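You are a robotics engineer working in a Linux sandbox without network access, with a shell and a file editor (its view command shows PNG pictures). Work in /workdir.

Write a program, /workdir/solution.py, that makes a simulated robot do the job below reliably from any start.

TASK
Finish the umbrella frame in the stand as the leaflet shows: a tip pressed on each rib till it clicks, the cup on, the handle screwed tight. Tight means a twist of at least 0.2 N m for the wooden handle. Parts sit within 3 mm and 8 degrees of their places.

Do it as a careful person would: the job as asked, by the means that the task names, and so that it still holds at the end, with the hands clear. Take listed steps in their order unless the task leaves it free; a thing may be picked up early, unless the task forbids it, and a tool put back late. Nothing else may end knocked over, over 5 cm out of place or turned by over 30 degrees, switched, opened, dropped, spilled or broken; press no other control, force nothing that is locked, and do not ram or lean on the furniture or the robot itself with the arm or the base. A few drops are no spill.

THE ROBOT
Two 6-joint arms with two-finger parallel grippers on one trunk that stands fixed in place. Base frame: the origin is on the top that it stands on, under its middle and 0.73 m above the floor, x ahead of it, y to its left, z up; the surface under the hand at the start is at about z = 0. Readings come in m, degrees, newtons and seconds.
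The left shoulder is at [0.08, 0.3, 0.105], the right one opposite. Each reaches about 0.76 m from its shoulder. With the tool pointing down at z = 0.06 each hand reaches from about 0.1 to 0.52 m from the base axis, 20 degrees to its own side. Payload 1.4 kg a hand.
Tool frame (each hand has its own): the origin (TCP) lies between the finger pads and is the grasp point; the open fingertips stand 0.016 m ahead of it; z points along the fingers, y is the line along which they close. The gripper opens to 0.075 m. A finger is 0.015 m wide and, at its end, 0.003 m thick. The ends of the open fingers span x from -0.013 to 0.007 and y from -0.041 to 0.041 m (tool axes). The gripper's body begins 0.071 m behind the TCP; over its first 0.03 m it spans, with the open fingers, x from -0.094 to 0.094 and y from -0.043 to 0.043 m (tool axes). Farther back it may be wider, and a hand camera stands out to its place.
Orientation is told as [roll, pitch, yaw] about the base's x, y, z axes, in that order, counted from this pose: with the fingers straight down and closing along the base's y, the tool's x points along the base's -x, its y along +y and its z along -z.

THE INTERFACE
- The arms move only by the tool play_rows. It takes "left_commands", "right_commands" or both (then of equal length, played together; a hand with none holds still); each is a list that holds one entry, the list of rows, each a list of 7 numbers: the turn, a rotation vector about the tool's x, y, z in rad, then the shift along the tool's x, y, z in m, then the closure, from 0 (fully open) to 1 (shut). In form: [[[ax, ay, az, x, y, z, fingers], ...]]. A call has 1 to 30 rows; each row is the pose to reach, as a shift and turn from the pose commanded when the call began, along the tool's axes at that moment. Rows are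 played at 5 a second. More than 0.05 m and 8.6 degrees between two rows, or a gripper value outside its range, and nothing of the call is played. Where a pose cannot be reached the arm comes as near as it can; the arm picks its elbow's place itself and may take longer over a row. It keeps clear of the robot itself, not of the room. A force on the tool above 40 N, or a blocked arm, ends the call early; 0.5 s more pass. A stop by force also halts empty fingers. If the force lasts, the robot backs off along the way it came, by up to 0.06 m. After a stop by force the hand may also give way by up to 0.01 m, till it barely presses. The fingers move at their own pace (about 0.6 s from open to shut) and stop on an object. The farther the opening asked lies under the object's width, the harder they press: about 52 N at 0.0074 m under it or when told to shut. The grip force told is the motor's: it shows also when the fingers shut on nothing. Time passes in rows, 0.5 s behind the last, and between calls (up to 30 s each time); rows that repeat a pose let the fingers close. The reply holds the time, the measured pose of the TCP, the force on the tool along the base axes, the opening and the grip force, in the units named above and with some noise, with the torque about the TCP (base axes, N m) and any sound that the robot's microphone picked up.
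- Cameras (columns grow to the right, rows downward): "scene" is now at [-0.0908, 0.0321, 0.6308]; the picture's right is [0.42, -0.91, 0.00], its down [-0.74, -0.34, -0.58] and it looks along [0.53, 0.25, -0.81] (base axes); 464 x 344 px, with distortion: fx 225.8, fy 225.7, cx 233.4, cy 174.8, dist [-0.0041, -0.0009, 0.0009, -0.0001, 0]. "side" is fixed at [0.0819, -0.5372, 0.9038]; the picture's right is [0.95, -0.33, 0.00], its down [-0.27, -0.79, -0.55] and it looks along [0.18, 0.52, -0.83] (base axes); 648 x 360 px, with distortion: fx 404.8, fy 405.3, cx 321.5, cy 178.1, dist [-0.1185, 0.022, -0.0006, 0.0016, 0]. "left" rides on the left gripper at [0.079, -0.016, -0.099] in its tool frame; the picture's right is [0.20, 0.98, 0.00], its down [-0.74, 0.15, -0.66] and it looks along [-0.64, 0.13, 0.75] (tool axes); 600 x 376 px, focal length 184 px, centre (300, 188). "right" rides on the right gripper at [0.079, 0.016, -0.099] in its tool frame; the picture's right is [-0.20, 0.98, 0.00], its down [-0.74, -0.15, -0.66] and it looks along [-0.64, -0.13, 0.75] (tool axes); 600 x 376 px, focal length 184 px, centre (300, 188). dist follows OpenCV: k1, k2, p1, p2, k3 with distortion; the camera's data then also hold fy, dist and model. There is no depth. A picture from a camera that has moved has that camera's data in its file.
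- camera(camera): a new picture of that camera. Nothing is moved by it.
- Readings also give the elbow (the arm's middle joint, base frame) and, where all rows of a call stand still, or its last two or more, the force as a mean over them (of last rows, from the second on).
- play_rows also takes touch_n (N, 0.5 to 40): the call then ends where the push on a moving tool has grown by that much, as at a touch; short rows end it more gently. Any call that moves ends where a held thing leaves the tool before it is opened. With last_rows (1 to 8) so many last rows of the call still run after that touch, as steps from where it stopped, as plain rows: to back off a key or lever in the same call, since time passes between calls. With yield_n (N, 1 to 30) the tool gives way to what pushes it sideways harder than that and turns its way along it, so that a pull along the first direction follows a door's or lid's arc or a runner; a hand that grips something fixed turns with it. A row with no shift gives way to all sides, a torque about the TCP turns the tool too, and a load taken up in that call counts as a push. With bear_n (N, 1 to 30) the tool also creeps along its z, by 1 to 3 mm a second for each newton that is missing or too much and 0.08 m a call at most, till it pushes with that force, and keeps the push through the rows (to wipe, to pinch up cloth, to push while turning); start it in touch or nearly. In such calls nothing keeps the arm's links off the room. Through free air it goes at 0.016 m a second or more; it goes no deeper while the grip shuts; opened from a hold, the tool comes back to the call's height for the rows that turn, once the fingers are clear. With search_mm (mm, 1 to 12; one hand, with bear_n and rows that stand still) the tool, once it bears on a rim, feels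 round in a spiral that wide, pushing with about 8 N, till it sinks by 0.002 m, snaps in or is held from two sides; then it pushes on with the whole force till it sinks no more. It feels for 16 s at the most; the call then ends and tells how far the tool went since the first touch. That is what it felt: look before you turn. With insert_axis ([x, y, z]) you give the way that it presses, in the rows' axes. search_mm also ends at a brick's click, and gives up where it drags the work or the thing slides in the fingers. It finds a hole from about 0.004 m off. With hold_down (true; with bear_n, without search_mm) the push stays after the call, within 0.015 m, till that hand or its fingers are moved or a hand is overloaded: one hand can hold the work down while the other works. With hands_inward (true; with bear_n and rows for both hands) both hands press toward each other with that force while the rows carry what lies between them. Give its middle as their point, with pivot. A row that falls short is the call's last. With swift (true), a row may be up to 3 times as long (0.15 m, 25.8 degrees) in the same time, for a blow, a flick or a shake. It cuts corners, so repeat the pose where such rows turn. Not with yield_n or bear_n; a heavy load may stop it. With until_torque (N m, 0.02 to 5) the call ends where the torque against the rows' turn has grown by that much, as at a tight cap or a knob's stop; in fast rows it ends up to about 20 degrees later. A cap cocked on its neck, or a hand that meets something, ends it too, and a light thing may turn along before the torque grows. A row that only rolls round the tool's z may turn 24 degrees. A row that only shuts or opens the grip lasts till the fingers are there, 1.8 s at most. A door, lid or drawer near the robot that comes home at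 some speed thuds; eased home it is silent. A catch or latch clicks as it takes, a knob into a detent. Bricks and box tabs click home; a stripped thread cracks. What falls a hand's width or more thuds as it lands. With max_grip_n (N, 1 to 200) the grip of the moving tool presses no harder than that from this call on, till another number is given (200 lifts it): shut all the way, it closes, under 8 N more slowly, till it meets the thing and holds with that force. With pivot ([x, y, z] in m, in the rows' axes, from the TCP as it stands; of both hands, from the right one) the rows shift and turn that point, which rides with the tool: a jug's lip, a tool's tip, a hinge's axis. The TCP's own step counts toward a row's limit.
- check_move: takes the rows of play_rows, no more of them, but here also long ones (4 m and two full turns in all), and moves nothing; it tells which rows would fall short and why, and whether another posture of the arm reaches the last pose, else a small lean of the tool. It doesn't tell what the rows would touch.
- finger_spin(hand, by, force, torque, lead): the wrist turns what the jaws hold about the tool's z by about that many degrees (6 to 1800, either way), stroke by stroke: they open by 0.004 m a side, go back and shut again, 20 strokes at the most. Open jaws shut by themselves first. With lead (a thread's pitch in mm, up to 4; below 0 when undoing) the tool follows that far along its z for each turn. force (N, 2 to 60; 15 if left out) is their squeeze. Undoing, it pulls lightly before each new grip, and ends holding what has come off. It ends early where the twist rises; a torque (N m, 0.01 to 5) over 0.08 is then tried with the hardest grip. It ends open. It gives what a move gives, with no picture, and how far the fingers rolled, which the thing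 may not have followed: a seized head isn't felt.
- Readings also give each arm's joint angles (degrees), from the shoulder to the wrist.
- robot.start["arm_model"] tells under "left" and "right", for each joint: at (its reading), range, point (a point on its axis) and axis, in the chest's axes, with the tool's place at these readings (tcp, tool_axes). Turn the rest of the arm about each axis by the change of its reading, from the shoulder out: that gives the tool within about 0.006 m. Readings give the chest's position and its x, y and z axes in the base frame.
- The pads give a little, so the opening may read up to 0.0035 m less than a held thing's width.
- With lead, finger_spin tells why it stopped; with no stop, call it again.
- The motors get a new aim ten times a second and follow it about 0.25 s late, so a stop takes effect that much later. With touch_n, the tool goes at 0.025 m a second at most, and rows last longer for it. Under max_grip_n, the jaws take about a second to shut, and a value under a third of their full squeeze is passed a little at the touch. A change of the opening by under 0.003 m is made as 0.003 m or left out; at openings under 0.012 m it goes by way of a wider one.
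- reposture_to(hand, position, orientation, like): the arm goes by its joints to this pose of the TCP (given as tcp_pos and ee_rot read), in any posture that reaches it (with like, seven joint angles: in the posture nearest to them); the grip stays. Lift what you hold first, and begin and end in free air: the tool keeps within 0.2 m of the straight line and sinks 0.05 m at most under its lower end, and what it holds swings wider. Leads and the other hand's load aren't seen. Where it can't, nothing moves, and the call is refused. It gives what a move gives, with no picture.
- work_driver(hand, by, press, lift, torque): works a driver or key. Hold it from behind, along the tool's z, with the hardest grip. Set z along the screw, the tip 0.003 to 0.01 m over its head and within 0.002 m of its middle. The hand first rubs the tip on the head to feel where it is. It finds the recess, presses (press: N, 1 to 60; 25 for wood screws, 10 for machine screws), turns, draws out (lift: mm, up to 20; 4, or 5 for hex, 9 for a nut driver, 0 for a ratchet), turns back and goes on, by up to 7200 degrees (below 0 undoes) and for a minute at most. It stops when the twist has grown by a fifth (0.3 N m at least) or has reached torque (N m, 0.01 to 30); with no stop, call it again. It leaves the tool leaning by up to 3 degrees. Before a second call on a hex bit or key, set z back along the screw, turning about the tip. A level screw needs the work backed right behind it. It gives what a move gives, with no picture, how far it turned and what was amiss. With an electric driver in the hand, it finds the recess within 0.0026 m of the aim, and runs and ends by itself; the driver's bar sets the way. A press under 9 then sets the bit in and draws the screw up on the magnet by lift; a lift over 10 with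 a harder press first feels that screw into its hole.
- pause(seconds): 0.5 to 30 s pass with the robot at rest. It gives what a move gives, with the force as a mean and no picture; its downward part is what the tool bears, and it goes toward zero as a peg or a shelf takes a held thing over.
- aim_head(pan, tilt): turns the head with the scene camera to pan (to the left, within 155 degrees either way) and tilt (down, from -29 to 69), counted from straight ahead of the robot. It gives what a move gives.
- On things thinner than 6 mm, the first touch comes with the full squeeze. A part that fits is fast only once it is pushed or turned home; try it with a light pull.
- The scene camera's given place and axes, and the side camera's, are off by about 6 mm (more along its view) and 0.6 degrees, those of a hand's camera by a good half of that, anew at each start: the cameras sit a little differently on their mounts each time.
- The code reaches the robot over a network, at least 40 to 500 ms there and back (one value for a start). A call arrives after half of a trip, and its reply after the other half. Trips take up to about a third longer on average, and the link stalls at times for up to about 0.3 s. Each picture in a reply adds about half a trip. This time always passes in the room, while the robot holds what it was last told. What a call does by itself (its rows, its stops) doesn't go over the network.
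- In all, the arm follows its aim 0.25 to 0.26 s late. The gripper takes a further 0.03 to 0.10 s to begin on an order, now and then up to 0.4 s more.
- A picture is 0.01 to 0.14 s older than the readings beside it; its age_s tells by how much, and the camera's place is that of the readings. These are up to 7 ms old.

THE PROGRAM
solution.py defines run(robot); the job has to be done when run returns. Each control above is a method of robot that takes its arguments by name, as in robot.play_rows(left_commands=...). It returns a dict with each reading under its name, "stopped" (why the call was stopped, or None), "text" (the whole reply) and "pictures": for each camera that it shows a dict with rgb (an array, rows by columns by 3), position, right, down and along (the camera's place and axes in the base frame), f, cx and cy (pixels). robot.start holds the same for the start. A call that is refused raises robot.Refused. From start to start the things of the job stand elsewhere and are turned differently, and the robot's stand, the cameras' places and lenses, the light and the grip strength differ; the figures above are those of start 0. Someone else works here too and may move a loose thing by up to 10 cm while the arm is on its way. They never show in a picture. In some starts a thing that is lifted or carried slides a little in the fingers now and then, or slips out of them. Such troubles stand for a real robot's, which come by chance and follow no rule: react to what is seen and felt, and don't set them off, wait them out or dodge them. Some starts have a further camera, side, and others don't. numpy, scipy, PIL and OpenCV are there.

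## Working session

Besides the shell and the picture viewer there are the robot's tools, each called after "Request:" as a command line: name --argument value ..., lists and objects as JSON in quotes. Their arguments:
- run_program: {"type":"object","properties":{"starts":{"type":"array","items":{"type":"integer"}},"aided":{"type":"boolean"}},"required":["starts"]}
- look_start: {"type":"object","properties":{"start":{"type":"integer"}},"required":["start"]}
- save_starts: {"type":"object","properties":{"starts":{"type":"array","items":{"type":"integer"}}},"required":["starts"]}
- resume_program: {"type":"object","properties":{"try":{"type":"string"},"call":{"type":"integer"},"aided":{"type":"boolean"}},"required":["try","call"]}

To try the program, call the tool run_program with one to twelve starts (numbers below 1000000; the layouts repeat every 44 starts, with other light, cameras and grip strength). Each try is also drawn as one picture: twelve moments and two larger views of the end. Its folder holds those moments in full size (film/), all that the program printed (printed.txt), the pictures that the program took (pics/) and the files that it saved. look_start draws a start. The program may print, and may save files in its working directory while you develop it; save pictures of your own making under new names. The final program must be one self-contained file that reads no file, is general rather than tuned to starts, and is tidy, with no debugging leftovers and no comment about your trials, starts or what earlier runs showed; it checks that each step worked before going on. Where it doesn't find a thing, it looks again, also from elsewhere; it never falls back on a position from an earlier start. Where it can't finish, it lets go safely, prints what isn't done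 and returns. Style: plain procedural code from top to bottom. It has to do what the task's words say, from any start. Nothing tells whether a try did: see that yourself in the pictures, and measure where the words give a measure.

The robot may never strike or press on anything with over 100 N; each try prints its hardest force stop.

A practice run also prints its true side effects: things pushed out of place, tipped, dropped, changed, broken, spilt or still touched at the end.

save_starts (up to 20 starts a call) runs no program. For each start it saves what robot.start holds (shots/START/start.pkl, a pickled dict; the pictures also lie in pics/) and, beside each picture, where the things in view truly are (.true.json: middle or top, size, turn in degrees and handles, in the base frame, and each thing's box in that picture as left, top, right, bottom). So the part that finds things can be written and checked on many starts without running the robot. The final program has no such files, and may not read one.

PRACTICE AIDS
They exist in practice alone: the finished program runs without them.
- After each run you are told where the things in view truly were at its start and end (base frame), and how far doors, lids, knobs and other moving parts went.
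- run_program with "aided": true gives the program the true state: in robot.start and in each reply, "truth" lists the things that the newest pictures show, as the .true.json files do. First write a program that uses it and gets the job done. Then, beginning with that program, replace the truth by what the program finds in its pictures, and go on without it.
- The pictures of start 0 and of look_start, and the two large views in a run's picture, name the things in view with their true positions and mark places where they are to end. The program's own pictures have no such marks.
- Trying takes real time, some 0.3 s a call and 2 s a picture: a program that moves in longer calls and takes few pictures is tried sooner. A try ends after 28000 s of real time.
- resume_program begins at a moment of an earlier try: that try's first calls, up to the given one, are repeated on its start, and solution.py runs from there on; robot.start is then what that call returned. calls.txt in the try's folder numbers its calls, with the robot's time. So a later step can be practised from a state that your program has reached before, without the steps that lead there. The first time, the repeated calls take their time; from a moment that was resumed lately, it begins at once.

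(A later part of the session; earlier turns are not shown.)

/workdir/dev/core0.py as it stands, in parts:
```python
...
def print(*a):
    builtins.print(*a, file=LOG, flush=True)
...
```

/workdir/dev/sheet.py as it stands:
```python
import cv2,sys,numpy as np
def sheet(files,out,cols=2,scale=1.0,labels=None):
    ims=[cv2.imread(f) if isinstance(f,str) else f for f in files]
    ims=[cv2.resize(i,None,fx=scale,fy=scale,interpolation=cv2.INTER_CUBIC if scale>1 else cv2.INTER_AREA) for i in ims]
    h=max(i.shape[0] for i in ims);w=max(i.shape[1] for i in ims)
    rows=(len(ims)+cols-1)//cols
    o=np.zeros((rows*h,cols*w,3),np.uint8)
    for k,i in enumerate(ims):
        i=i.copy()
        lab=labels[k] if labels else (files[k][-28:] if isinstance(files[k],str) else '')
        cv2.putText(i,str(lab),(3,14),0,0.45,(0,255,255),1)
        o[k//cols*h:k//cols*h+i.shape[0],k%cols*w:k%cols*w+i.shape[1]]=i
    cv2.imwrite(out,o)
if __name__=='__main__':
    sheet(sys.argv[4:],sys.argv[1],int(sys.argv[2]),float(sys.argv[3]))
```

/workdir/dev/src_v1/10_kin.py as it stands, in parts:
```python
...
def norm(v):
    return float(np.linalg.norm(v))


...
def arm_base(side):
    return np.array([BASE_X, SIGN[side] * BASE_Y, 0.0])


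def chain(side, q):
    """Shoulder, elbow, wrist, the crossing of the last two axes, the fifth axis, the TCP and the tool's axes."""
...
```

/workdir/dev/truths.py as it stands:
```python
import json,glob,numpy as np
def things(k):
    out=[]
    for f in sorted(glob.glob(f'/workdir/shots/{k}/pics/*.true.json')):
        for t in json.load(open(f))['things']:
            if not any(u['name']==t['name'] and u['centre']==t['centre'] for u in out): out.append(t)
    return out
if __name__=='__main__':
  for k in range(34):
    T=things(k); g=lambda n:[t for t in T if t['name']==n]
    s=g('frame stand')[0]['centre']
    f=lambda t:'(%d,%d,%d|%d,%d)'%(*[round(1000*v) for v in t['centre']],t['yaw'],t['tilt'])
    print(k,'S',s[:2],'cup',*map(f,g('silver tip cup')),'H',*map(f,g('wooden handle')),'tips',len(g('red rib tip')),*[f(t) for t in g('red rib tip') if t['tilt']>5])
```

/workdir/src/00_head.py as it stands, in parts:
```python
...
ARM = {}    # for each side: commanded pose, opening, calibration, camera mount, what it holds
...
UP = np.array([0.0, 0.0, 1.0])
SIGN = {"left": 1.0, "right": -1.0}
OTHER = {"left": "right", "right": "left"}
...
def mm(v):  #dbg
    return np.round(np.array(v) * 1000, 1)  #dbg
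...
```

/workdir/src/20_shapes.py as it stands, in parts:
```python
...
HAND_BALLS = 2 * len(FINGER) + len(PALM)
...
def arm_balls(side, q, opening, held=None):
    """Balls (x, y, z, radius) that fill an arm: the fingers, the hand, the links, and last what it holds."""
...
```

```bash
cd /workdir && cat > dev/v5.py <<'E'
exec(open('/workdir/dev/lib.py').read())
P=[]
for k in range(4): P+=pickle.load(open(f'runs/020_start{k}/probe.pkl','rb'))
for s in SIGN: ARM[s]=dict(cal=np.zeros(12))
free=[(s,q) for s,m,t_,q,w,o in P if t_=='free']; edge=[(s,q) for s,m,t_,q,w,o in P if t_=='edge' and 'body' in w]
def segd(X,a,b):
    d=b-a; t=np.clip(((X-a)@d)/(d@d),0,1); return np.linalg.norm(X-a-t[:,None]*d,axis=1)
G=np.array([(x,y,z) for x in np.arange(-0.1,0.1001,0.02) for y in (-0.04,0,0.04) for z in np.arange(-0.2,0.021,0.02)])
def feats(s,q):
    sh,el,wr,cr,f,tcp,R=chain(s,q); t=np.linspace(0,1,6)[:,None]
    X=np.vstack([tcp+(G*[1,-SIGN[s],1])@R.T, cr+t[::2]*(wr-cr), wr+t*(el-wr)])
    b=arm_base(s); o=arm_base(OTHER[s])
    S=[(np.zeros(3),UP*0.105),(np.zeros(3),UP*0.05),(UP*0.105,np.array([-0.09,0,0.6])),(UP*0.1,UP*0.6),(b,b+UP*0.105),(o,o+UP*0.105),(sh,el),(sh,(sh+el)/2),(sh,sh+UP*1e-4),(np.array([0,-0.3,0.105]),np.array([0,0.3,0.105]))]
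    return np.concatenate([segd(X,*g) for g in S])
SN=['low','low50','neck_lean','neck','base','obase','upper','upper_half','shoulder','bar']
Ff=np.array([feats(*x) for x in free],np.float32); Fe=np.array([feats(*x) for x in edge],np.float32)
n=len(G)+9; lo=np.sort(Ff,0)[3]
left=np.ones(len(edge),bool)
for it in range(14):
    c=((Fe<lo+0.003)&left[:,None]).sum(0); i=c.argmax()
    print(SN[i//n],mm(G[i%n]) if i%n<len(G) else ('link',i%n-len(G)),'dist',round(lo[i]*1e3),'explains',c[i]); left&=~(Fe[:,i]<lo[i]+0.003)
print(left.sum(),len(left))
E
python3 dev/v5.py
```

```text
upper ('link', np.int64(8)) dist 0 explains 462
low [-100.  -40. -200.] dist 134 explains 0
low [-100.  -40. -200.] dist 134 explains 0
low [-100.  -40. -200.] dist 134 explains 0
low [-100.  -40. -200.] dist 134 explains 0
low [-100.  -40. -200.] dist 134 explains 0
low [-100.  -40. -200.] dist 134 explains 0
low [-100.  -40. -200.] dist 134 explains 0
low [-100.  -40. -200.] dist 134 explains 0
low [-100.  -40. -200.] dist 134 explains 0
low [-100.  -40. -200.] dist 134 explains 0
low [-100.  -40. -200.] dist 134 explains 0
low [-100.  -40. -200.] dist 134 explains 0
low [-100.  -40. -200.] dist 134 explains 0
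0 462
```

```bash
cd /workdir && sed -i 's/n=len(G)+9; lo=np.sort(Ff,0)\[3\]/n=len(G)+9; lo=np.sort(Ff,0)[3]; lo[(lo<0.03)|((Ff<lo+0.003).mean(0)>0.02)]=-1/' dev/v5.py && python3 dev/v5.py
```

```text
base [-20. -40. -80.] dist 96 explains 47
low50 [-20.   0. -20.] dist 99 explains 38
upper [ 100.   40. -120.] dist 38 explains 31
upper [ 100.    0. -140.] dist 44 explains 30
upper [-20.  40. -60.] dist 78 explains 26
obase [ -20.    0. -120.] dist 173 explains 20
neck_lean [-60.   0. -80.] dist 74 explains 19
low50 [-60.  40. -80.] dist 95 explains 18
upper [-20. -40. -40.] dist 75 explains 16
low [ 100.    0. -100.] dist 37 explains 13
base [20. 40. 20.] dist 76 explains 12
low50 [-80. -40.  20.] dist 79 explains 10
base ('link', np.int64(8)) dist 244 explains 9
low50 [ 100.   40. -120.] dist 58 explains 7
166 462
```

```bash
cd /workdir && cat > dev/v6.py <<'E'
exec(open('/workdir/dev/lib.py').read())
P=[]
for k in range(4): P+=pickle.load(open(f'runs/020_start{k}/probe.pkl','rb'))
for s in SIGN: ARM[s]=dict(cal=np.zeros(12))
def g(s,q,o):
    b=arm_balls(s,q,0.075); H=HAND_BALLS; hand=b[:H]
    tr=np.array([(-0.005 - 0.2 * z, 0.0, z, 0.05) for z in np.arange(0.08, 0.66, 0.025)]+[(0,0,z,0.07) for z in (0,0.02)])
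    bs=np.array([(*arm_base(x)[:2],z,0.04) for x in SIGN for z in (0.01,0.035,0.06)])
    up=b[H+8:H+14]*[1,1,1,0]+[0,0,0,0.035]
    D=lambda a,c:(cdist(a[:,:3],c[:,:3])-a[:,3:]-c[:,3]).min()
    ob=arm_balls(OTHER[s],o,0.075)
    return D(hand,tr),D(b[H:H+11],tr),D(b[:H+4],bs),D(hand,up),D(b,ob)
F=np.array([g(s,q,o) for s,m,t,q,w,o in P[::3] if t=='free']); E=np.array([g(s,q,o) for s,m,t,q,w,o in P if t=='edge' and 'body' in w]); A=np.array([g(s,q,o) for s,m,t,q,w,o in P if t=='edge' and 'other' in w])
bins=np.arange(-40,111,10); print(bins)
for i,n in enumerate(['hand-trunk','link-trunk','base','upper']):
    print(n,'edge',np.histogram(E[E[:,:4].argmin(1)==i,i]*1e3,bins)[0]); print(n,'free',np.histogram(F[F[:,:4].argmin(1)==i,i]*1e3,bins)[0])
print('other edge',np.histogram(A[:,4]*1e3,bins)[0]); print('other free',np.histogram(F[:,4]*1e3,bins)[0])
E
python3 dev/v6.py
```

```text
[-40 -30 -20 -10   0  10  20  30  40  50  60  70  80  90 100 110]
hand-trunk edge [12 25 47 17 11  7  8  7  5  6  2  2  3  0  0]
hand-trunk free [ 1  2  9 20 30 32 36 28 40 31 35 27 31 39 27]
link-trunk edge [7 3 4 1 1 1 2 0 1 1 0 0 0 0 0]
link-trunk free [ 1  3  2  3  2  5  2 11 18 14 11 17 10 19 11]
base edge [0 0 0 0 0 1 2 4 6 1 1 0 0 0 0]
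base free [0 0 0 0 0 0 0 0 2 2 4 3 1 1 2]
upper edge [ 0  0  3 33 83 99 21 15  7  7  3  1  0  0  0]
upper free [  0   0   0   5  32  66  90 118 121 145 136 139 135 114 122]
other edge [17 56 51 42 12 11  5  5  1  0  4  1  2  2  1]
other free [ 2 25 76 57 59 56 74 62 64 63 64 66 50 54 59]
```

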